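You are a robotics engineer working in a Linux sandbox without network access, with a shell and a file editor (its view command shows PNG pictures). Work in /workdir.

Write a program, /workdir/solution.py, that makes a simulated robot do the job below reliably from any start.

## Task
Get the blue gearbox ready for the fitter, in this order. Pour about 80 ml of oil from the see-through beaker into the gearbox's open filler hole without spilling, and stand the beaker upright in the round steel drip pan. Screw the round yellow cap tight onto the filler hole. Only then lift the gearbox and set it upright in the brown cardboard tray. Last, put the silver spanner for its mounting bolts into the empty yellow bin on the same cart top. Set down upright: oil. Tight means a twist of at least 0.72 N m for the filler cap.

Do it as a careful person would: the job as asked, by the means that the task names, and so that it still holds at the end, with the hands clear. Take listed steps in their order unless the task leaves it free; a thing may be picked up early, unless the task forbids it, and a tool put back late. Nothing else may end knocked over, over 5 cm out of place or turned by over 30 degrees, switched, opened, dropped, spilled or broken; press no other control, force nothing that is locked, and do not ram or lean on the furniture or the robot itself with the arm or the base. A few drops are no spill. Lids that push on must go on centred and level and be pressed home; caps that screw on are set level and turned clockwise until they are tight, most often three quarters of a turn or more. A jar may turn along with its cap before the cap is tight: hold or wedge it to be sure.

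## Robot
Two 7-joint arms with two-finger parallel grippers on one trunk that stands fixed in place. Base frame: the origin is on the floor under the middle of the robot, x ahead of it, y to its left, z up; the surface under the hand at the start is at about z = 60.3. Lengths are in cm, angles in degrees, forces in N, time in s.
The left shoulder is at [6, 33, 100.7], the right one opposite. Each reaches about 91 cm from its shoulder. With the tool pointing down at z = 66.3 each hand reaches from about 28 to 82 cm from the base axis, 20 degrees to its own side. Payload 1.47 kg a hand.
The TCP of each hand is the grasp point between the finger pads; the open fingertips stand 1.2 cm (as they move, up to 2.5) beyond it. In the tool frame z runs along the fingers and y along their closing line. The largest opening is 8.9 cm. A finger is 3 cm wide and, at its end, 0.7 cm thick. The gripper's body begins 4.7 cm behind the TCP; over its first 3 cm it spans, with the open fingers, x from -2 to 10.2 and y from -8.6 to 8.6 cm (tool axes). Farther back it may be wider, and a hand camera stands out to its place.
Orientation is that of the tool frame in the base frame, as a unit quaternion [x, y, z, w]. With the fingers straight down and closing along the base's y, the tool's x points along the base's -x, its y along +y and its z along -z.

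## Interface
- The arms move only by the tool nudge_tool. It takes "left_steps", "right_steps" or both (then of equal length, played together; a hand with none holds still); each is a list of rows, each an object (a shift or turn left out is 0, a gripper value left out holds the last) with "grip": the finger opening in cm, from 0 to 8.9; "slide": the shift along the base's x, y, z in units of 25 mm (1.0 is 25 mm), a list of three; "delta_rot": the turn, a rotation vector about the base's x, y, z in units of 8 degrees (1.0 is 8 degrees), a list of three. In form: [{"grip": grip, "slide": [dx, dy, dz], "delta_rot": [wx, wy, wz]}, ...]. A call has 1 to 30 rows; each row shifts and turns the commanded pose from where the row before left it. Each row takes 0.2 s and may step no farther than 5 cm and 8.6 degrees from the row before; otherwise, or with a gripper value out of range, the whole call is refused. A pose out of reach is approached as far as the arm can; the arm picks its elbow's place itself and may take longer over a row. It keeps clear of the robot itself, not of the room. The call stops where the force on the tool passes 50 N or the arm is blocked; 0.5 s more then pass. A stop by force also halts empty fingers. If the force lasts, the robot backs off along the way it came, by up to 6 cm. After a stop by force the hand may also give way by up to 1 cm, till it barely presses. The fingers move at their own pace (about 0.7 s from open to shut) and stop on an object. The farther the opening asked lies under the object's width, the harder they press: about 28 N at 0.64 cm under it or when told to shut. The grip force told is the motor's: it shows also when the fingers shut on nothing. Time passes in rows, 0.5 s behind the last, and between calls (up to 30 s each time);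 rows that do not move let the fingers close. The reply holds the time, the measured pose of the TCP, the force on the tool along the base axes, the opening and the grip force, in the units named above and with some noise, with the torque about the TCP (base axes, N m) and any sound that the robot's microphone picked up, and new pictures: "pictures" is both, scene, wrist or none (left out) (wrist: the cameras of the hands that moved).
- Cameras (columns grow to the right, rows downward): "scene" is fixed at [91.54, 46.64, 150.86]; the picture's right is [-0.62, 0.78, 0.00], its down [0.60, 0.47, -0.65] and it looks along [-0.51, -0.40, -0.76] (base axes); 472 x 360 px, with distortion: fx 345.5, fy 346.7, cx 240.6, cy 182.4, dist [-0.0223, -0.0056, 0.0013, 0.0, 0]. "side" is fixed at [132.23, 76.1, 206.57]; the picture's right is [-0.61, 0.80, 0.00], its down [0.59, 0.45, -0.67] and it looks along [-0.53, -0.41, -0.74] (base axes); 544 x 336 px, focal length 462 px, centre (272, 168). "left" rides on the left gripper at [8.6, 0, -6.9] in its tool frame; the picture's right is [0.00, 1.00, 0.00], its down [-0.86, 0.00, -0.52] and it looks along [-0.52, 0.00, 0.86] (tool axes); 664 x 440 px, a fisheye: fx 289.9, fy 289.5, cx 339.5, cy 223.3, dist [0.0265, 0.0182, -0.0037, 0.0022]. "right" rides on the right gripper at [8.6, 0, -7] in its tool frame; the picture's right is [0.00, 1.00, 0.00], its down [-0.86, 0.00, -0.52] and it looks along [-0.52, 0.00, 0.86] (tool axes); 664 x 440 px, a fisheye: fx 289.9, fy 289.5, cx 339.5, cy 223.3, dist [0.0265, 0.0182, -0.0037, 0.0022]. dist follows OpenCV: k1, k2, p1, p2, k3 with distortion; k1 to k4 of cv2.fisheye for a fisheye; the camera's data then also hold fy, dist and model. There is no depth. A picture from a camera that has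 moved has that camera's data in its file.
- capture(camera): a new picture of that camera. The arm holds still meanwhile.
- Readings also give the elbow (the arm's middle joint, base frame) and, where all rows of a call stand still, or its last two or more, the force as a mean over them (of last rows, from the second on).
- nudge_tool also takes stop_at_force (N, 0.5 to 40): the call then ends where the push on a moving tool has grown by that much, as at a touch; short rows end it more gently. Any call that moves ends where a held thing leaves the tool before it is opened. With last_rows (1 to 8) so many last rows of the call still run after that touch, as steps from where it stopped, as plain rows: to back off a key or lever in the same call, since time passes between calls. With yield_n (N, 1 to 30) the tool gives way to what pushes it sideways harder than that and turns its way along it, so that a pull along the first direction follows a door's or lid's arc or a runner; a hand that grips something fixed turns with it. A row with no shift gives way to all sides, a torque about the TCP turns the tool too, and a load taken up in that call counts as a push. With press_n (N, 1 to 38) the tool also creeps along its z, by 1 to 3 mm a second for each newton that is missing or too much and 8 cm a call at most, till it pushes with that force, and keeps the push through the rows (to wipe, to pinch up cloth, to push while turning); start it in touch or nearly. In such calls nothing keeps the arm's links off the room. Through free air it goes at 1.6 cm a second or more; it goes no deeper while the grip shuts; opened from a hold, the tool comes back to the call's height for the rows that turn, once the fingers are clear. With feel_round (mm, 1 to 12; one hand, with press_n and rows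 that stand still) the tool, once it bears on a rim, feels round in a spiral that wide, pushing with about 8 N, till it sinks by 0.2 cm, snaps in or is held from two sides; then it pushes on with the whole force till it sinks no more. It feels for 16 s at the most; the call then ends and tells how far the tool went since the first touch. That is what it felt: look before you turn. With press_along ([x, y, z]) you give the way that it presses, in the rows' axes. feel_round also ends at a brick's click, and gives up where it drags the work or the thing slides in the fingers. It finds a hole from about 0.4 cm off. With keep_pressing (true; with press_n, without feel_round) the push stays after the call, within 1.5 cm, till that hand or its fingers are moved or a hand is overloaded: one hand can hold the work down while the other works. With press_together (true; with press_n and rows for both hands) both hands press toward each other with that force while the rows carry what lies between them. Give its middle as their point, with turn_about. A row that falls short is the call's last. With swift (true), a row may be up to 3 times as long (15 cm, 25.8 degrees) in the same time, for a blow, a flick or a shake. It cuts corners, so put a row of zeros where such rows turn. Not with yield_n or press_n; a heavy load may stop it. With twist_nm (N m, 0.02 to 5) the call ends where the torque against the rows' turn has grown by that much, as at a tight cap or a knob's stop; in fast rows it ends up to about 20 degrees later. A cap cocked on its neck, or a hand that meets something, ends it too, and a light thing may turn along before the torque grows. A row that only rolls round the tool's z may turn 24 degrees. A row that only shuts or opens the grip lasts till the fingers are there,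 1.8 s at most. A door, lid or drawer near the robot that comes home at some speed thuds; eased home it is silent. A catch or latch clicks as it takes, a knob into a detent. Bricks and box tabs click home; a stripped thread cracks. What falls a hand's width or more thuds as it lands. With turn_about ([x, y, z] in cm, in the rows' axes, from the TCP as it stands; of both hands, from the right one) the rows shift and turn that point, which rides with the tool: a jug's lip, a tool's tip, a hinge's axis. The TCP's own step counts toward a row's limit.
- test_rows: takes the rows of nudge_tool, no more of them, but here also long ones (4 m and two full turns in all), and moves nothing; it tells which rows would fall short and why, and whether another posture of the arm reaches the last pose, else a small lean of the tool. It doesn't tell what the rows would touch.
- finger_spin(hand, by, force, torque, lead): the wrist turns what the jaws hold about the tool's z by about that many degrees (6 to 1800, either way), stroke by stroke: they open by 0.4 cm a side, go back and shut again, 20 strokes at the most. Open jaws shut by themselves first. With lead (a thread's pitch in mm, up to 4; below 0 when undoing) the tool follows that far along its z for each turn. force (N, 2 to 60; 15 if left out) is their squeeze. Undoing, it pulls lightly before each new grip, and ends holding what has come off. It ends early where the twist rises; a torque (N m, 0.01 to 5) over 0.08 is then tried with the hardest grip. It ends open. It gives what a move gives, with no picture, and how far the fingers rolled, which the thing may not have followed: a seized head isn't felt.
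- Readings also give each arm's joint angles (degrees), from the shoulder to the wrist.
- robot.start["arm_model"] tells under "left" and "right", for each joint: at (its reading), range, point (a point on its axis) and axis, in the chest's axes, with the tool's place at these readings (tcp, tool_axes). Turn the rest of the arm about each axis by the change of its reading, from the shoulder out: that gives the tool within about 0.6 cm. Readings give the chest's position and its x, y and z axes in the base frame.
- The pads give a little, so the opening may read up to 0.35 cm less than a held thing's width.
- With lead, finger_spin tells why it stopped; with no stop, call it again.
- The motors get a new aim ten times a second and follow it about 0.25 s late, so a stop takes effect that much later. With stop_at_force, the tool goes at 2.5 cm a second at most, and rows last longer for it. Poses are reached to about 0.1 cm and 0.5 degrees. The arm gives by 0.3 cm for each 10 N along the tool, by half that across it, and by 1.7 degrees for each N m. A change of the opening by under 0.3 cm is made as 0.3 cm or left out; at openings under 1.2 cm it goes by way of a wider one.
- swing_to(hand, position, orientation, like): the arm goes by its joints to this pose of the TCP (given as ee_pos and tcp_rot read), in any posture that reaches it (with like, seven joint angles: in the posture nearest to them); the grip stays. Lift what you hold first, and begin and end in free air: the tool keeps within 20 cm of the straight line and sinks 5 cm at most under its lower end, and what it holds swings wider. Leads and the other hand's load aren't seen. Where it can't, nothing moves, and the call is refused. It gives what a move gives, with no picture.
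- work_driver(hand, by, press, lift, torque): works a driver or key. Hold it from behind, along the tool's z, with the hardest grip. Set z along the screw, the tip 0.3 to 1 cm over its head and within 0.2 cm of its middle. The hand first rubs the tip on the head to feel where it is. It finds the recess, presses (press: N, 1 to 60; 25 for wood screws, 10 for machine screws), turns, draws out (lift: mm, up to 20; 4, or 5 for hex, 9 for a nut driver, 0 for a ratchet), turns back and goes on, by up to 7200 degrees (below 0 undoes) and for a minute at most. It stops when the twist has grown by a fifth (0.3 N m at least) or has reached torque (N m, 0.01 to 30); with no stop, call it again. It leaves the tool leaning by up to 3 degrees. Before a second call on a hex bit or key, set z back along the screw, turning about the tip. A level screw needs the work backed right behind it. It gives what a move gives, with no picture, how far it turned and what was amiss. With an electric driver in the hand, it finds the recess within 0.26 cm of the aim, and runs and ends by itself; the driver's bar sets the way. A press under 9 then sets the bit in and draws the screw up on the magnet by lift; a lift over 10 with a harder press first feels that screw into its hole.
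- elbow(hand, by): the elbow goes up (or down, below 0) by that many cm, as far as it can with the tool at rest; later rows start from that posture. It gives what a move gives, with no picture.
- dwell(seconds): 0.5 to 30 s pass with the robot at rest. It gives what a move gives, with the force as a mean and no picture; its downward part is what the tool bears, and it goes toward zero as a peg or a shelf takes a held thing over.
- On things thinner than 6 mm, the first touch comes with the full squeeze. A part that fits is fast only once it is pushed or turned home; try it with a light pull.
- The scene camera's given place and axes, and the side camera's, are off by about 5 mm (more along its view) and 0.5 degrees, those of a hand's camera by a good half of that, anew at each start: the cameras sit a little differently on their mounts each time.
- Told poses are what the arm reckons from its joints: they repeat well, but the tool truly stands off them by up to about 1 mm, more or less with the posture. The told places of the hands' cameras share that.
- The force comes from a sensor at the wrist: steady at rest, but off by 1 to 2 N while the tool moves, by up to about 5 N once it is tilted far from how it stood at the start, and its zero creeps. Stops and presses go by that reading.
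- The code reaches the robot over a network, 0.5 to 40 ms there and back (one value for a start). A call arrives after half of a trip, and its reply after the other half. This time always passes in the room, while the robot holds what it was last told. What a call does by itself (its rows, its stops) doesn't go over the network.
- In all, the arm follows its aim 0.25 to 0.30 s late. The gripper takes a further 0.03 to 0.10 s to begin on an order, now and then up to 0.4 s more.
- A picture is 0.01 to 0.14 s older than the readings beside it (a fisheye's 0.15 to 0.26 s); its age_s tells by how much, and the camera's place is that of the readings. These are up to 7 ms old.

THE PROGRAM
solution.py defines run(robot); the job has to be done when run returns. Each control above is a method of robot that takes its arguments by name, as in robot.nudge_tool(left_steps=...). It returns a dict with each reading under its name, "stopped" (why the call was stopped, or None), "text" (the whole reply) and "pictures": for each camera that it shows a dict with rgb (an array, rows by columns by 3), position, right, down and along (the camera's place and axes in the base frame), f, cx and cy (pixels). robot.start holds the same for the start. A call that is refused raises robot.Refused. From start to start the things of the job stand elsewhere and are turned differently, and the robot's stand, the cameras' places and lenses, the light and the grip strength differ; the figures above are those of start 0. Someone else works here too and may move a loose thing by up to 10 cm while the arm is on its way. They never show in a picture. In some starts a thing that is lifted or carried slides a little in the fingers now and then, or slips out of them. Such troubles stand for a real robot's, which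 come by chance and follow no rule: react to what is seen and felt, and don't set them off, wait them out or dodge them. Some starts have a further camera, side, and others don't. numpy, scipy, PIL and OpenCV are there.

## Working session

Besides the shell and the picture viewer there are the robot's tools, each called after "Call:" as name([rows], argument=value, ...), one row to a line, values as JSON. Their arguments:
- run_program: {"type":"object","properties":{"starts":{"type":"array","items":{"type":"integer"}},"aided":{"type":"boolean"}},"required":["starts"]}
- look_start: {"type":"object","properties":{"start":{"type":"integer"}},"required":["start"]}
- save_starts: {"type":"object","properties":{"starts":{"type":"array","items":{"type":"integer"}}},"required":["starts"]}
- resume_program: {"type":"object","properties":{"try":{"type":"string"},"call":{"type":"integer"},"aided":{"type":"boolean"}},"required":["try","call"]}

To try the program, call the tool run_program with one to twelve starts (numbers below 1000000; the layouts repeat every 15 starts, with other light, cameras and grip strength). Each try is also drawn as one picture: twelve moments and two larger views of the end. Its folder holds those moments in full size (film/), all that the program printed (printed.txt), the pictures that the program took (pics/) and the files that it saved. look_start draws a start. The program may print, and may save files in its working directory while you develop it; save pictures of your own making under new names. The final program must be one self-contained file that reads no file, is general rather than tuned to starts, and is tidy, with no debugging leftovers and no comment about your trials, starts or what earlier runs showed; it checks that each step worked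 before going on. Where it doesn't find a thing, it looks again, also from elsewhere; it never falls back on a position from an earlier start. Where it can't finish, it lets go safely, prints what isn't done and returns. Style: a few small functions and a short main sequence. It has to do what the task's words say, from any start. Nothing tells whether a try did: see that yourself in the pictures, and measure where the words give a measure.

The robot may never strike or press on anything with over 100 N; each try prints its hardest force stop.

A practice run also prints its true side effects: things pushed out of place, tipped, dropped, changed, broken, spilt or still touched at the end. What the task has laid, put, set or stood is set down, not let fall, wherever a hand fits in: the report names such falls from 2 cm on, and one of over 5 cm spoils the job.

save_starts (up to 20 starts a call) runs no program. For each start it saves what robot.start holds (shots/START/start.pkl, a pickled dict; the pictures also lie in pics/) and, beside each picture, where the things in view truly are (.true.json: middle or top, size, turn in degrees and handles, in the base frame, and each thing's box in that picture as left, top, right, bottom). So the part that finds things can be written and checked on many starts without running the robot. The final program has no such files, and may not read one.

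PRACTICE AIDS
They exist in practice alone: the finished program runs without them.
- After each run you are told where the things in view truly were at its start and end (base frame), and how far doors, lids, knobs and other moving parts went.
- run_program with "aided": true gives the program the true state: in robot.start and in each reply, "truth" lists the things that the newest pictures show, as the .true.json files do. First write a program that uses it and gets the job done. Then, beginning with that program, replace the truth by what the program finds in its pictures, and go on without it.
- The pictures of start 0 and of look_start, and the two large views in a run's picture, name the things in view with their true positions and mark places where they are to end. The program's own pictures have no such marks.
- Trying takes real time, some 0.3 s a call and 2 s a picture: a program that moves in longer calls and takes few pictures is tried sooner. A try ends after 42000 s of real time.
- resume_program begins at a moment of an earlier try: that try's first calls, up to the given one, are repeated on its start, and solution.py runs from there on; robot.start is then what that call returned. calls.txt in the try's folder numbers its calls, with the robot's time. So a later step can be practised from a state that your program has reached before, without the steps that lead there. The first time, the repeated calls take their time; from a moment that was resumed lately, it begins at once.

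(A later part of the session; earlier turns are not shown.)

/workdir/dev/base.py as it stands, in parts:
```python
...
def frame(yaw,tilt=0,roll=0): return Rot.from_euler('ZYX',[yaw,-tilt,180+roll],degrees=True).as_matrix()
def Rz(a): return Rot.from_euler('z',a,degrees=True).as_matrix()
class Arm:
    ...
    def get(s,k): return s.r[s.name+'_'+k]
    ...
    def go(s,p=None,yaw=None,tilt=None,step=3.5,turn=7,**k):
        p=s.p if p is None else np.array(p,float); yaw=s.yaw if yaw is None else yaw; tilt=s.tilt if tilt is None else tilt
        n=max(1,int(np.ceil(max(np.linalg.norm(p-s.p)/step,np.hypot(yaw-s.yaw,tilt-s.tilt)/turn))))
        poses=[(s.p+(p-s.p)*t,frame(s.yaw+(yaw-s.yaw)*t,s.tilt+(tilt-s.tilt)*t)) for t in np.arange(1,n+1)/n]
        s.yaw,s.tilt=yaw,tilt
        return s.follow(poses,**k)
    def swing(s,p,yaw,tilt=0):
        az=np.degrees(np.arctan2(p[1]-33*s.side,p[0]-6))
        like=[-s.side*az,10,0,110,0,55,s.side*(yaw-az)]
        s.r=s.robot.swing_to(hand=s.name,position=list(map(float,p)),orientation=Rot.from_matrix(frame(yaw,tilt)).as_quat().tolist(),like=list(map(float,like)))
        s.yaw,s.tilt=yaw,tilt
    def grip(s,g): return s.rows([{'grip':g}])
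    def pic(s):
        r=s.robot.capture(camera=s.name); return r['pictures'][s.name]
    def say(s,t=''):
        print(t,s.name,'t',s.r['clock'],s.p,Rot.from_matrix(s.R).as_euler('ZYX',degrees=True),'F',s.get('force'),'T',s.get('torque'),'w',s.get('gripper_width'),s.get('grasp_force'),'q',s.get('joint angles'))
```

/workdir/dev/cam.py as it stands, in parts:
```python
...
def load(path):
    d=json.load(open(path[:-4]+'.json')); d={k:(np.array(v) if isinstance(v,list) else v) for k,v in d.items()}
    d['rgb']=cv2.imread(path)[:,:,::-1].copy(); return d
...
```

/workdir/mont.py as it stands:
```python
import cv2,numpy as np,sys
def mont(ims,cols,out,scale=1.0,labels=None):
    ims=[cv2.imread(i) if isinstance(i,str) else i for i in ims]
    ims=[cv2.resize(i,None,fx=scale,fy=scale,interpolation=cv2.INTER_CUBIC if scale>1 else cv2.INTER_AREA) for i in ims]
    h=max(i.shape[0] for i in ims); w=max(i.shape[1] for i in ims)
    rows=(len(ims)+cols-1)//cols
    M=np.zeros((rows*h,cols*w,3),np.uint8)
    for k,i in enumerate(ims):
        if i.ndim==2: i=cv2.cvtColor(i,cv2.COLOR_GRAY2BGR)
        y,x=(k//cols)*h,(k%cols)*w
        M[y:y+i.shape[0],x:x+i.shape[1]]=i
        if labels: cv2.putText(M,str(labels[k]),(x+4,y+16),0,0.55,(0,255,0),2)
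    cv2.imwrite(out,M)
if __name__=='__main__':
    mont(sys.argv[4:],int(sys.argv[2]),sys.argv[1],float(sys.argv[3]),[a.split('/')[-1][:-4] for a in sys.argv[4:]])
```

View /workdir/v/a.png

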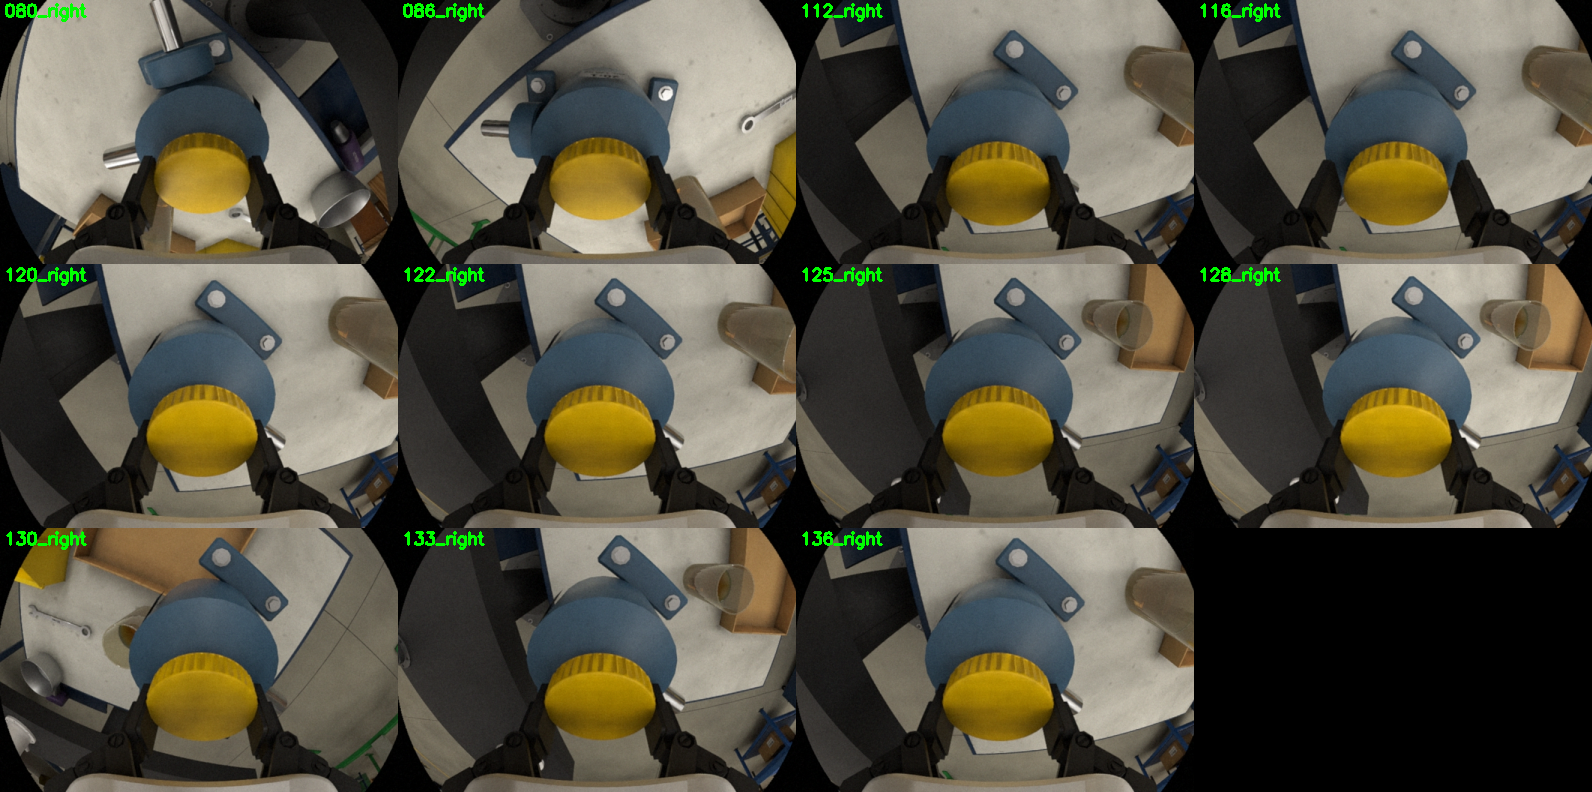

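```bash
cd /workdir; cat > dev/e6.py <<'E'
def ext(w): return 2.46-.105*(w/2-.95)**2
def both(robot,L,R,ctr,d=(0,0,0),turn=0,n=10,hold=0,**k):
    rows={'left':[],'right':[]}
    for A in (L,R):
        p=A.p; 
        for t in np.arange(1,n+1)/n:
            q=ctr+np.array(d)*t+Rz(turn*t)@(A.p-ctr)
            rows[A.name].append({'slide':((q-p)/2.5).tolist(),'delta_rot':[0,0,turn/n/8]}); p=q
        rows[A.name]+=[{'slide':[0,0,0]}]*hold
    r=robot.nudge_tool(left_steps=rows['left'],right_steps=rows['right'],**k); L.r=R.r=r
    print('--',d,turn,k,r['text'].split('\n')[-1][:300]); L.say(); R.say()
def run(robot):
    R=Arm(robot,'right'); L=Arm(robot,'left')
    gb=[t for t in robot.start['truth'] if t['name']=='worm gearbox'][0]
    g=np.array(gb['centre'])-Rz(gb['yaw'])@[2.1,2.7,0]; g[2]=66.8
    print(g)
    w={'left':6.,'right':6.}
    if abs(gb['yaw']+82)<2: w['right']=8.0; az=-82
    else: az=-91
    def spot(A,yaw,gap):
        return g-Rz(yaw)@[np.sqrt(5.6**2-w[A.name]**2/4)+gap,0,0]-frame(yaw,45)@[1.5,0,ext(w[A.name])]
    L.swing(spot(L,az,8)+[0,0,18],az,45); R.swing(spot(R,az+180,8)+[0,0,18],az+180,45)
    for A in (L,R):
        A.r=robot.dwell(seconds=.5)
        A.grip(w[A.name]); A.go(spot(A,A.yaw,1)+[0,0,6]); A.go(spot(A,A.yaw,.6),step=1.5,hold=2); A.say()
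    L.r=R.r
    L.pic(); robot.capture(camera='scene')
    k=dict(press_n=32,press_together=True)
    both(robot,L,R,g,n=8,**k); L.pic()
    both(robot,L,R,g,n=5,**k)
    both(robot,L,R,g,(0,0,2),n=8,hold=2,**k); L.pic()
    L.r=R.r=robot.dwell(seconds=5); L.say(); R.say()
    both(robot,L,R,g,(0,0,6),n=8,hold=2,**k); L.pic(); robot.capture(camera='scene')
    both(robot,L,R,g,(0,0,0),20,n=10,hold=2,**k); L.pic()
    both(robot,L,R,g,(0,0,0),-20,n=10,hold=2,**k)
    d=28 if az==-91 else 6
    both(robot,L,R,g,(d,0,0),n=20,hold=2,**k); L.pic(); robot.capture(camera='scene')
    both(robot,L,R,g,(0,0,-6.5),n=8,hold=2,**k)
    both(robot,L,R,g,(0,0,-1.8),n=9,hold=2,**k); L.pic()
    for A in (L,R):
        A.r=robot.dwell(seconds=.5); A.go(A.p-Rz(A.yaw)@[2,0,0]); A.say()
    for A in (L,R):
        A.r=robot.dwell(seconds=.5); A.go(A.p+[0,0,12]); 
E
cat dev/base.py dev/e6.py > solution.py
```

```text
(no output)
```

Call:
run_program(starts=[3,2], aided=true)

```text
start 3: the program crashed; ended at 36 s after 32 calls; force stops 4, the hardest at 60 N; side effects: gearbox is still touched; gearbox was dragged, not carried; picture: runs/008_start3/film.png
truly, at the start (base frame, cm): oil beaker middle [72.3, 22.2, 66.3], turned -15.0 degrees; worm gearbox middle [38.3, 5.4, 66.2], turned -1.0 degrees; wash beaker top [37.6, 26.9, 60.7], turned -88.0 degrees; kit tray top [64.6, 2.6, 60.7], turned 180.0 degrees; spanner middle [47.1, 36.5, 60.7], turned 1.0 degrees; parts bin middle [75.4, 37.9, 66.8], turned -90.0 degrees; filler cap middle [60.0, -13.1, 61.1], turned -90.0 degrees; kit tray middle [64.6, 2.6, 62.8], turned 180.0 degrees; cleaning pan middle [37.6, 26.9, 63.3], turned -88.0 degrees
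truly, at the end (base frame, cm): oil beaker middle [72.3, 22.2, 66.3], turned -15.0 degrees; worm gearbox middle [42.3, 4.7, 66.2], turned -8.0 degrees; wash beaker top [37.6, 26.9, 60.7], turned -88.0 degrees; kit tray top [65.6, 2.6, 60.7], turned -180.0 degrees; spanner middle [47.1, 36.5, 60.7], turned 1.0 degrees; parts bin middle [75.4, 37.9, 66.8], turned -90.0 degrees; cleaning pan middle [37.6, 26.9, 63.3], turned -88.0 degrees; filler cap middle [60.0, -13.1, 61.1], turned -90.0 degrees; kit tray middle [65.6, 2.6, 62.8], turned -180.0 degrees; tool cart first drawer middle [71.2, 12.0, 47.5], slid to 0.0 (shut 0.0, open 46.0); cordless drill middle [19.6, 38.0, 53.0], turned -90.0 degrees
truly, parts that move: tool cart first drawer slides from 0 (shut) to 460 (open) mm: 0 at the start, 0 to 0 on the way, 0 at the end
manded pose is now the measured one
 left t 32.5 [37.86  7.17 71.09] [ -68.56  -42.98 -179.94] F [2.4, 0.4, 1.5] T [0.04, 0.06, 0.04] w 5.91 0.0 q [78.4, 29.2, -43.5, 149.1, 131.3, 48.8, -151.1]
 right t 32.5 [37.08  2.52 71.18] [  98.71  -48.08 -179.8 ] F [3.7, -3.2, 4.3] T [-0.15, -0.15, 0.09] w 6.6 4.7 q [153.1, -60.9, -117.8, 137.7, 44.5, -3.9, -129.9]
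-- (0, 0, -6.5) 0 {'press_n': 32, 'press_together': True} stopped in row 3 (right hand): the force on the tool passed its limit at 60 N (the readings are from after the stop) (hand on the other arm); the commanded pose is now the measured one
 left t 33.7 [37.81  7.32 70.82] [ -67.8   -43.54 -179.28] F [-3.2, 4.0, 7.0] T [0.09, 0.1, -0.03] w 5.88 9.2 q [78.3, 29.6, -43.1, 149.6, 134.0, 49.3, -152.5]
 right t 33.7 [37.11  2.78 70.98] [ 99.62 -47.53 178.69] F [-1.4, -2.7, 3.9] T [-0.15, -0.1, 0.09] w 6.81 9.7 q [153.7, -61.7, -117.6, 137.7, 43.7, -5.8, -129.9]
-- (0, 0, -1.8) 0 {'press_n': 32, 'press_together': True} stopped in row 3 (right hand): the held thing left the tool; the commanded pose is now the measured one
 left t 34.8 [37.79  7.44 70.87] [ -67.33  -43.73 -179.78] F [-0.6, 1.3, 3.3] T [0.12, -0.03, 0.07] w 5.73 0.0 q [77.8, 29.5, -43.0, 149.7, 133.4, 49.6, -152.2]
 right t 34.8 [37.08  2.82 70.97] [100.28 -47.51 178.4 ] F [-0.6, -2.6, 4.4] T [-0.23, -0.09, -0.06] w 6.84 10.4 q [153.7, -61.8, -117.7, 137.7, 43.0, -5.9, -129.5]
Traceback (most recent call last):
  File "solution.py", line 86, in run
    A.r=robot.dwell(seconds=.5); A.go(A.p-Rz(A.yaw)@[2,0,0]); A.say()
                                 ~~~~^^^^^^^^^^^^^^^^^^^^^^^
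  File "solution.py", line 35, in go
    return s.follow(poses,**k)
           ~~~~~~~~^^^^^^^^^^^
  File "solution.py", line 29, in follow
    return s.rows(rows+[{'slide':[0,0,0]}]*hold,**k)
           ~~~~~~^^^^^^^^^^^^^^^^^^^^^^^^^^^^^^^^^^^
  File "solution.py", line 19, in rows
    s.r=s.robot.nudge_tool(**{s.name+'_steps':rows[i:i+30]},**k)
        ~~~~~~~~~~~~~~~~~~^^^^^^^^^^^^^^^^^^^^^^^^^^^^^^^^^^^^^^
Refused: row 1 steps farther than a row can; nothing moved

start 2: the program ran to its end; ended at 55 s after 38 calls; force stops 0; side effects: none; picture: runs/008_start2/film.png
truly, at the start (base frame, cm): oil beaker middle [55.0, -3.4, 66.3], turned 110.0 degrees; worm gearbox middle [39.2, -13.6, 66.2], turned -82.0 degrees; wash beaker top [31.0, 27.6, 60.7], turned 129.0 degrees; kit tray top [76.0, -10.1, 60.7], turned 84.0 degrees; spanner middle [49.9, 19.3, 60.7], turned 60.0 degrees; parts bin middle [78.7, 22.4, 66.8], turned 1.0 degrees; filler cap middle [58.1, -28.0, 61.1], turned -90.0 degrees; cleaning pan middle [31.0, 27.6, 63.3], turned 129.0 degrees
truly, at the end (base frame, cm): oil beaker middle [55.0, -3.4, 66.3], turned 110.0 degrees; worm gearbox middle [45.2, -13.6, 66.2], turned -82.0 degrees; wash beaker top [31.0, 27.6, 60.7], turned 129.0 degrees; kit tray top [76.0, -10.1, 60.7], turned 84.0 degrees; spanner middle [49.9, 19.3, 60.7], turned 60.0 degrees; parts bin middle [78.7, 22.4, 66.8], turned 1.0 degrees; filler cap middle [58.1, -28.0, 61.1], turned -90.0 degrees; cleaning pan middle [31.0, 27.6, 63.3], turned 129.0 degrees; kit tray middle [76.0, -10.1, 62.8], turned 84.0 degrees; tool cart first drawer middle [66.2, 2.0, 47.5], slid to 0.0 (shut 0.0, open 46.0)
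truly, parts that move: tool cart first drawer slides from 0 (shut) to 460 (open) mm: 0 at the start, 0 to 0 on the way, 0 at the end; tool cart second drawer slides from 0 (shut) to 460 (open) mm: 0 at the start, 0 to 0 on the way, 0 at the end
, -113.7, 146.3, 32.2, -59.6, -76.2]
 right t 32.1 [ 39.   -16.8   74.43] [117.96 -43.59 179.92] F [7.5, -34.6, -13.2] T [-0.17, -0.31, 0.86] w 8.37 18.0 q [31.1, 24.6, -25.1, 134.7, 59.7, 62.5, -159.7]
-- (0, 0, 0) -20 {'press_n': 32, 'press_together': True} chest axes: [[1.0, 0.0, -0.0002], [0.0, 1.0, 0.0001], [0.0002, -0.0001, 1.0]]
 left t 35.0 [35.31 -5.5  74.  ] [-80.81 -42.9  178.57] F [-4.9, 31.1, -8.9] T [0.32, 0.11, -0.32] w 6.45 17.8 q [161.6, -58.4, -115.3, 145.8, 27.4, -27.9, -90.1]
 right t 35.0 [ 36.9  -17.46  74.29] [  96.66  -43.84 -179.62] F [5.5, -31.3, -13.3] T [-0.22, 0.11, 0.27] w 8.4 18.1 q [31.1, 16.4, -24.6, 148.5, 77.0, 52.4, -158.6]
-- (6, 0, 0) 0 {'press_n': 32, 'press_together': True} chest axes: [[1.0, 0.0, -0.0003], [0.0, 1.0, 0.0001], [0.0003, -0.0001, 1.0]]
 left t 40.0 [41.45 -5.6  74.02] [-80.9  -43.08 178.58] F [-5.9, 32.0, -8.5] T [0.17, 0.09, -0.47] w 6.45 17.8 q [161.9, -55.5, -119.3, 136.9, 26.8, -16.9, -91.2]
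 right t 40.0 [ 43.03 -17.54  74.32] [  96.52  -43.48 -179.72] F [6.2, -31.0, -14.1] T [-0.28, 0.05, 0.26] w 8.4 18.5 q [28.6, 23.5, -24.3, 137.2, 74.1, 56.0, -154.0]
-- (0, 0, -6.5) 0 {'press_n': 32, 'press_together': True} chest axes: [[1.0, 0.0, -0.0003], [0.0, 1.0, 0.0001], [0.0003, -0.0001, 1.0]]
 left t 42.6 [41.44 -5.61 67.39] [-80.91 -42.93 178.6 ] F [-6.2, 30.6, -8.4] T [0.22, 0.08, -0.43] w 6.45 17.8 q [165.4, -67.7, -125.5, 132.0, 20.8, -22.0, -94.5]
 right t 42.6 [ 42.97 -17.55  67.8 ] [  96.51  -43.33 -179.71] F [6.2, -30.1, -13.7] T [-0.23, 0.03, 0.22] w 8.4 18.2 q [25.7, 35.8, -20.3, 132.4, 82.3, 55.7, -162.8]
-- (0, 0, -1.8) 0 {'press_n': 32, 'press_together': True} chest axes: [[1.0, 0.0, 0.0004], [0.0, 1.0, -0.0001], [-0.0004, 0.0001, 1.0]]
 left t 45.3 [41.5  -5.8  66.82] [-81.67 -44.64 179.56] F [-7.9, 32.8, 12.6] T [-0.28, -0.03, -0.28] w 6.47 18.9 q [164.1, -71.2, -125.4, 131.5, 17.8, -23.4, -95.6]
 right t 45.3 [ 43.06 -17.64  66.77] [ 97.13 -44.29 179.9 ] F [0.8, -30.0, 6.3] T [0.11, 0.11, 0.26] w 8.53 18.0 q [24.3, 38.3, -19.6, 130.9, 83.2, 56.9, -164.8]
 left t 47.6 [41.33 -4.67 66.63] [ -81.81  -44.85 -179.87] F [-1.2, 12.8, 0.9] T [-0.01, 0.01, 0.04] w 6.16 15.1 q [161.8, -72.0, -125.4, 133.3, 16.1, -24.5, -96.2]
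   NOTE stopped in row 1 (left hand): the held thing left the tool; the commanded pose is now the measured one
 right t 49.9 [ 43.03 -17.58  66.58] [  98.12  -45.66 -179.63] F [1.0, 0.0, -0.4] T [-0.04, 0.0, -0.06] w 8.01 0.8 q [23.0, 39.5, -19.1, 129.7, 81.7, 58.7, -165.3]
```

```bash
cd /workdir; ls; ls dev runs v | head -100; cat dev/base.py; cat dev/e6.py
```

```text
dev
mont.py
pics
runs
shots
solution.py
start0
v
dev:
base.py
cam.py
e1.py
e2.py
e3.py
e4.py
e5.py
e6.py
fix0.npy
m1.py
m2.py
m3.py
m4.py

runs:
002_start0
003_start0
004_start0
005_start0
006_start0
007_start0
008_start2
008_start3

v:
a.png
b.png
rights.png
scenes.png
import numpy as np, cv2, pickle
from scipy.spatial.transform import Rotation as Rot
np.set_printoptions(precision=2,suppress=True,linewidth=160)
def frame(yaw,tilt=0,roll=0): return Rot.from_euler('ZYX',[yaw,-tilt,180+roll],degrees=True).as_matrix()
def Rz(a): return Rot.from_euler('z',a,degrees=True).as_matrix()
class Arm:
    def __init__(s,robot,name):
        s.robot,s.name=robot,name; s.r=robot.start; s.side=1 if name=='left' else -1
        y,t,_=Rot.from_matrix(s.R).as_euler('ZYX',degrees=True)
        az=np.degrees(np.arctan2(s.p[1]-33*s.side,s.p[0]-6))
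        s.yaw,s.tilt=az+(y-az+180)%360-180,-t
    @property
    def p(s): return np.array(s.r[s.name+'_ee_pos'],float)
    @property
    def R(s): return Rot.from_quat(s.r[s.name+'_tcp_rot']).as_matrix()
    def get(s,k): return s.r[s.name+'_'+k]
    def rows(s,rows,**k):
        for i in range(0,len(rows),30):
            s.r=s.robot.nudge_tool(**{s.name+'_steps':rows[i:i+30]},**k)
            last=s.r['text'].split('\n')[-1]
            if not last.startswith('chest'): print('   NOTE',last[:400])
            if s.r['stopped']: break
        return s.r
    def follow(s,poses,grip=None,hold=0,**k):
        p,R=s.p,s.R; rows=[]
        for q,Q in poses:
            rows.append({'slide':((q-p)/2.5).tolist(),'delta_rot':(Rot.from_matrix(Q@R.T).as_rotvec(degrees=True)/8).tolist()}); p,R=q,Q
            if grip is not None: rows[-1]['grip']=grip
        return s.rows(rows+[{'slide':[0,0,0]}]*hold,**k)
    def go(s,p=None,yaw=None,tilt=None,step=3.5,turn=7,**k):
        p=s.p if p is None else np.array(p,float); yaw=s.yaw if yaw is None else yaw; tilt=s.tilt if tilt is None else tilt
        n=max(1,int(np.ceil(max(np.linalg.norm(p-s.p)/step,np.hypot(yaw-s.yaw,tilt-s.tilt)/turn))))
        poses=[(s.p+(p-s.p)*t,frame(s.yaw+(yaw-s.yaw)*t,s.tilt+(tilt-s.tilt)*t)) for t in np.arange(1,n+1)/n]
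        s.yaw,s.tilt=yaw,tilt
        return s.follow(poses,**k)
    def swing(s,p,yaw,tilt=0):
        az=np.degrees(np.arctan2(p[1]-33*s.side,p[0]-6))
        like=[-s.side*az,10,0,110,0,55,s.side*(yaw-az)]
        s.r=s.robot.swing_to(hand=s.name,position=list(map(float,p)),orientation=Rot.from_matrix(frame(yaw,tilt)).as_quat().tolist(),like=list(map(float,like)))
        s.yaw,s.tilt=yaw,tilt
    def grip(s,g): return s.rows([{'grip':g}])
    def pic(s):
        r=s.robot.capture(camera=s.name); return r['pictures'][s.name]
    def say(s,t=''):
        print(t,s.name,'t',s.r['clock'],s.p,Rot.from_matrix(s.R).as_euler('ZYX',degrees=True),'F',s.get('force'),'T',s.get('torque'),'w',s.get('gripper_width'),s.get('grasp_force'),'q',s.get('joint angles'))
def ext(w): return 2.46-.105*(w/2-.95)**2
def both(robot,L,R,ctr,d=(0,0,0),turn=0,n=10,hold=0,**k):
    rows={'left':[],'right':[]}
    for A in (L,R):
        p=A.p; 
        for t in np.arange(1,n+1)/n:
            q=ctr+np.array(d)*t+Rz(turn*t)@(A.p-ctr)
            rows[A.name].append({'slide':((q-p)/2.5).tolist(),'delta_rot':[0,0,turn/n/8]}); p=q
        rows[A.name]+=[{'slide':[0,0,0]}]*hold
    r=robot.nudge_tool(left_steps=rows['left'],right_steps=rows['right'],**k); L.r=R.r=r
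    print('--',d,turn,k,r['text'].split('\n')[-1][:300]); L.say(); R.say()
def run(robot):
    R=Arm(robot,'right'); L=Arm(robot,'left')
    gb=[t for t in robot.start['truth'] if t['name']=='worm gearbox'][0]
    g=np.array(gb['centre'])-Rz(gb['yaw'])@[2.1,2.7,0]; g[2]=66.8
    print(g)
    w={'left':6.,'right':6.}
    if abs(gb['yaw']+82)<2: w['right']=8.0; az=-82
    else: az=-91
    def spot(A,yaw,gap):
        return g-Rz(yaw)@[np.sqrt(5.6**2-w[A.name]**2/4)+gap,0,0]-frame(yaw,45)@[1.5,0,ext(w[A.name])]
    L.swing(spot(L,az,8)+[0,0,18],az,45); R.swing(spot(R,az+180,8)+[0,0,18],az+180,45)
    for A in (L,R):
        A.r=robot.dwell(seconds=.5)
        A.grip(w[A.name]); A.go(spot(A,A.yaw,1)+[0,0,6]); A.go(spot(A,A.yaw,.6),step=1.5,hold=2); A.say()
    L.r=R.r
    L.pic(); robot.capture(camera='scene')
    k=dict(press_n=32,press_together=True)
    both(robot,L,R,g,n=8,**k); L.pic()
    both(robot,L,R,g,n=5,**k)
    both(robot,L,R,g,(0,0,2),n=8,hold=2,**k); L.pic()
    L.r=R.r=robot.dwell(seconds=5); L.say(); R.say()
    both(robot,L,R,g,(0,0,6),n=8,hold=2,**k); L.pic(); robot.capture(camera='scene')
    both(robot,L,R,g,(0,0,0),20,n=10,hold=2,**k); L.pic()
    both(robot,L,R,g,(0,0,0),-20,n=10,hold=2,**k)
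    d=28 if az==-91 else 6
    both(robot,L,R,g,(d,0,0),n=20,hold=2,**k); L.pic(); robot.capture(camera='scene')
    both(robot,L,R,g,(0,0,-6.5),n=8,hold=2,**k)
    both(robot,L,R,g,(0,0,-1.8),n=9,hold=2,**k); L.pic()
    for A in (L,R):
        A.r=robot.dwell(seconds=.5); A.go(A.p-Rz(A.yaw)@[2,0,0]); A.say()
    for A in (L,R):
        A.r=robot.dwell(seconds=.5); A.go(A.p+[0,0,12]); 
```

```bash
cd /workdir; cat runs/008_start3/printed.txt | cut -c1-400 | head -80; cat runs/008_start3/calls.txt | cut -c1-200 | head -60; ls runs/008_start3 runs/008_start3/pics
```

```text
[36.15  2.74 66.8 ]
 left t 9.8 [36.31 10.56 67.23] [-90.71 -45.08 179.59] F [-0.3, -0.3, 0.4] T [0.11, -0.05, 0.07] w 6.0 0.0 q [67.4, 43.4, -45.2, 144.4, 111.2, 70.8, -162.8]
   NOTE stopped in row 5 (right hand): the force on the tool passed its limit at 60 N (the readings are from after the stop); the commanded pose is now the measured one
 right t 14.9 [36.49 -5.03 70.41] [ 91.61 -45.49 177.83] F [-2.1, -4.3, 4.1] T [-0.18, 0.04, 0.04] w 6.27 2.0 q [136.8, -67.2, -113.5, 148.9, 44.8, -17.4, -135.7]
-- (0, 0, 0) 0 {'press_n': 32, 'press_together': True} stopped in row 8 (right hand): the held thing left the tool; the commanded pose is now the measured one
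 left t 17.3 [37.    9.11 67.78] [-88.21 -43.77 179.89] F [3.0, 0.8, -0.4] T [0.08, -0.06, 0.12] w 6.03 2.0 q [69.8, 40.9, -44.5, 144.3, 113.7, 65.9, -159.4]
 right t 17.3 [35.47 -2.61 70.02] [ 91.72 -44.81 179.03] F [-2.0, -4.4, 6.2] T [-0.04, 0.04, 0.07] w 6.39 1.4 q [142.3, -68.6, -113.6, 147.2, 44.9, -19.7, -133.1]
-- (0, 0, 0) 0 {'press_n': 32, 'press_together': True} stops so far: 1, the hardest at 60 N
 left t 19.5 [37.35  8.86 67.9 ] [ -85.57  -42.49 -179.98] F [11.3, 21.7, -4.6] T [0.31, 0.01, 0.92] w 6.36 9.2 q [71.2, 39.8, -44.2, 144.5, 115.9, 62.7, -157.3]
 right t 19.5 [34.77 -1.1  69.33] [  91.13  -44.57 -179.76] F [-15.4, -16.3, 5.7] T [-0.18, 0.06, 0.06] w 7.17 11.7 q [145.6, -70.8, -114.2, 145.8, 44.3, -21.5, -131.9]
-- (0, 0, 2) 0 {'press_n': 32, 'press_together': True} stopped in row 3 (right hand): the held thing left the tool; the commanded pose is now the measured one
 left t 20.5 [37.45  8.55 68.1 ] [-85.15 -42.37 179.6 ] F [1.9, -1.3, 1.6] T [0.03, -0.13, 0.02] w 6.03 1.0 q [71.2, 39.1, -44.0, 144.3, 115.4, 61.9, -156.5]
 right t 20.5 [34.75 -0.94 69.65] [  90.94  -44.46 -179.95] F [-2.0, -3.2, 8.3] T [-0.13, 0.02, -0.06] w 6.84 5.0 q [145.8, -70.5, -113.7, 146.1, 44.3, -22.0, -131.0]
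 left t 26.1 [37.46  8.6  68.06] [-85.16 -42.22 179.61] F [2.1, -1.5, 1.5] T [0.04, -0.12, 0.0] w 6.03 1.0 q [71.2, 39.2, -44.0, 144.3, 115.4, 61.9, -156.5]
 right t 26.1 [34.63 -0.92 69.6 ] [  91.04  -44.28 -179.99] F [-2.9, -2.8, 9.2] T [-0.16, -0.04, -0.06] w 6.69 3.8 q [146.0, -70.5, -113.7, 146.2, 44.3, -22.3, -131.0]
-- (0, 0, 6) 0 {'press_n': 32, 'press_together': True} stopped in row 5 (right hand): the held thing left the tool; the commanded pose is now the measured one
 left t 27.6 [37.02  8.16 70.49] [-83.4  -41.34 179.5 ] F [-0.6, 1.6, 1.6] T [0.11, -0.07, 0.11] w 6.03 0.1 q [74.9, 32.2, -46.0, 146.8, 113.6, 55.8, -153.0]
 right t 27.6 [34.85 -0.01 71.13] [  89.6   -44.31 -179.22] F [-2.5, -1.9, 3.9] T [-0.03, -0.09, 0.0] w 6.36 0.1 q [147.0, -68.0, -111.7, 146.2, 45.9, -21.8, -127.9]
-- (0, 0, 0) 20 {'press_n': 32, 'press_together': True} stopped in row 10 (right hand): the force on the tool passed its limit at 50 N (the readings are from after the stop) (hand on the other arm); the commanded pose is now the measured one
 left t 30.1 [36.37  6.66 71.06] [ -64.9   -43.09 -179.27] F [0.0, 1.7, 4.0] T [0.15, -0.1, 0.11] w 6.09 1.2 q [82.5, 27.8, -43.0, 151.2, 139.9, 46.0, -152.4]
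 right t 30.1 [35.71  1.97 71.06] [ 103.53  -48.11 -178.83] F [-2.5, -5.1, 6.5] T [-0.04, 0.24, -0.19] w 6.51 7.7 q [154.8, -56.1, -120.9, 137.8, 43.7, 3.9, -130.8]
-- (0, 0, 0) -20 {'press_n': 32, 'press_together': True} stopped in row 5 (right hand): the held thing left the tool; the commanded pose is now the measured one
 left t 31.5 [36.64  7.03 71.17] [ -69.17  -43.14 -179.02] F [-0.2, 0.2, 1.1] T [0.1, -0.01, 0.07] w 5.73 0.0 q [80.5, 27.9, -43.7, 150.9, 134.2, 48.0, -153.0]
 right t 31.5 [35.79  2.42 71.05] [  98.35  -48.33 -179.39] F [-1.9, -4.4, 5.6] T [-0.1, -0.01, -0.27] w 6.63 4.9 q [151.8, -62.8, -116.5, 139.6, 44.9, -6.4, -131.0]
-- (28, 0, 0) 0 {'press_n': 32, 'press_together': True} stopped in row 3 (right hand): the force on the tool passed its limit at 50 N (the readings are from after the stop) (hand on the other arm); the commanded pose is now the measured one
 left t 32.5 [37.86  7.17 71.09] [ -68.56  -42.98 -179.94] F [2.4, 0.4, 1.5] T [0.04, 0.06, 0.04] w 5.91 0.0 q [78.4, 29.2, -43.5, 149.1, 131.3, 48.8, -151.1]
 right t 32.5 [37.08  2.52 71.18] [  98.71  -48.08 -179.8 ] F [3.7, -3.2, 4.3] T [-0.15, -0.15, 0.09] w 6.6 4.7 q [153.1, -60.9, -117.8, 137.7, 44.5, -3.9, -129.9]
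-- (0, 0, -6.5) 0 {'press_n': 32, 'press_together': True} stopped in row 3 (right hand): the force on the tool passed its limit at 60 N (the readings are from after the stop) (hand on the other arm); the commanded pose is now the measured one
 left t 33.7 [37.81  7.32 70.82] [ -67.8   -43.54 -179.28] F [-3.2, 4.0, 7.0] T [0.09, 0.1, -0.03] w 5.88 9.2 q [78.3, 29.6, -43.1, 149.6, 134.0, 49.3, -152.5]
 right t 33.7 [37.11  2.78 70.98] [ 99.62 -47.53 178.69] F [-1.4, -2.7, 3.9] T [-0.15, -0.1, 0.09] w 6.81 9.7 q [153.7, -61.7, -117.6, 137.7, 43.7, -5.8, -129.9]
-- (0, 0, -1.8) 0 {'press_n': 32, 'press_together': True} stopped in row 3 (right hand): the held thing left the tool; the commanded pose is now the measured one
 left t 34.8 [37.79  7.44 70.87] [ -67.33  -43.73 -179.78] F [-0.6, 1.3, 3.3] T [0.12, -0.03, 0.07] w 5.73 0.0 q [77.8, 29.5, -43.0, 149.7, 133.4, 49.6, -152.2]
 right t 34.8 [37.08  2.82 70.97] [100.28 -47.51 178.4 ] F [-0.6, -2.6, 4.4] T [-0.23, -0.09, -0.06] w 6.84 10.4 q [153.7, -61.8, -117.7, 137.7, 43.0, -5.9, -129.5]
Traceback (most recent call last):
  File "solution.py", line 86, in run
    A.r=robot.dwell(seconds=.5); A.go(A.p-Rz(A.yaw)@[2,0,0]); A.say()
                                 ~~~~^^^^^^^^^^^^^^^^^^^^^^^
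  File "solution.py", line 35, in go
    return s.follow(poses,**k)
           ~~~~~~~~^^^^^^^^^^^
  File "solution.py", line 29, in follow
    return s.rows(rows+[{'slide':[0,0,0]}]*hold,**k)
           ~~~~~~^^^^^^^^^^^^^^^^^^^^^^^^^^^^^^^^^^^
  File "solution.py", line 19, in rows
    s.r=s.robot.nudge_tool(**{s.name+'_steps':rows[i:i+30]},**k)
        ~~~~~~~~~~~~~~~~~~^^^^^^^^^^^^^^^^^^^^^^^^^^^^^^^^^^^^^^
Refused: row 1 steps farther than a row can; nothing moved
1 2.1 s swing_to
2 4.5 s swing_to
3 5.5 s dwell
4 6.7 s nudge_tool
5 8.1 s nudge_tool
6 9.8 s nudge_tool
7 10.9 s dwell
8 12.1 s nudge_tool
9 13.5 s nudge_tool
10 14.9 s nudge_tool
11 14.9 s capture
12 15.0 s capture
13 17.3 s nudge_tool
14 17.3 s capture
15 19.5 s nudge_tool
16 20.5 s nudge_tool
17 20.5 s capture
18 26.1 s dwell
19 27.6 s nudge_tool
20 27.6 s capture
21 27.6 s capture
22 30.1 s nudge_tool
23 30.1 s capture
24 31.5 s nudge_tool
25 32.5 s nudge_tool
26 32.5 s capture
27 32.6 s capture
28 33.7 s nudge_tool
29 34.8 s nudge_tool
30 34.8 s capture
31 35.9 s dwell
runs/008_start3:
calls.txt
film
film.png
pics
printed.txt
solution.py

runs/008_start3/pics:
000_left.json
000_left.png
000_right.json
000_right.png
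000_scene.json
000_scene.png
000_side.json
000_side.png
013_left.json
013_left.png
014_scene.json
014_scene.png
016_left.json
016_left.png
020_left.json
020_left.png
024_left.json
024_left.png
025_scene.json
025_scene.png
027_left.json
027_left.png
030_left.json
030_left.png
031_scene.json
031_scene.png
034_left.json
034_left.png
```

```bash
cd /workdir; python3 mont.py v/a.png 2 1.3 runs/008_start3/pics/000_scene.png runs/008_start3/pics/014_scene.png runs/008_start3/pics/013_left.png runs/008_start3/pics/000_side.png; cat shots/3/pics/000_scene.true.json | python3 -c "
import json,sys
d=json.load(sys.stdin)
for t in (d if isinstance(d,list) else d.get('things',d)): print(t)"
```

```text
{'name': 'oil beaker', 'centre': [72.3, 22.2, 66.3], 'size': [7.2, 6.8, 12.0], 'yaw': -15.0, 'tilt': 0, 'foot_top_z': [60.3, 72.3], 'box': [298, 206, 329, 254]}
{'name': 'worm gearbox', 'centre': [38.3, 5.4, 66.2], 'size': [21.0, 16.6, 11.8], 'yaw': -1.0, 'tilt': 0, 'foot_top_z': [60.3, 72.1], 'box': [149, 173, 207, 232]}
{'name': 'wash beaker', 'top': [37.6, 26.9, 60.7], 'size': [8.0, 8.0], 'yaw': -88.0}
{'name': 'kit tray', 'top': [64.6, 2.6, 60.7], 'size': [24.4, 18.4], 'yaw': 180.0}
{'name': 'spanner', 'centre': [47.1, 36.5, 60.7], 'size': [20.8, 3.2, 0.8], 'yaw': 1.0, 'tilt': 0, 'foot_top_z': [60.3, 61.1], 'box': [257, 158, 305, 193]}
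{'name': 'parts bin', 'centre': [75.4, 37.9, 66.8], 'size': [20.0, 27.2, 13.0], 'yaw': -90.0, 'tilt': 0, 'foot_top_z': [60.3, 73.3], 'box': [295, 160, 428, 272]}
{'name': 'filler cap', 'centre': [60.0, -13.1, 61.1], 'size': [6.4, 6.4, 1.6], 'yaw': -90.0, 'tilt': 0, 'foot_top_z': [60.3, 61.9], 'box': [165, 278, 192, 305]}
{'name': 'kit tray', 'centre': [64.6, 2.6, 62.8], 'size': [26.0, 20.0, 5.0], 'yaw': 180.0, 'tilt': 0, 'foot_top_z': [60.3, 65.3], 'box': [177, 209, 303, 329]}
{'name': 'cleaning pan', 'centre': [37.6, 26.9, 63.3], 'size': [12.4, 11.8, 6.0], 'yaw': -88.0, 'tilt': 0, 'foot_top_z': [60.3, 66.3], 'box': [220, 149, 258, 185]}
```

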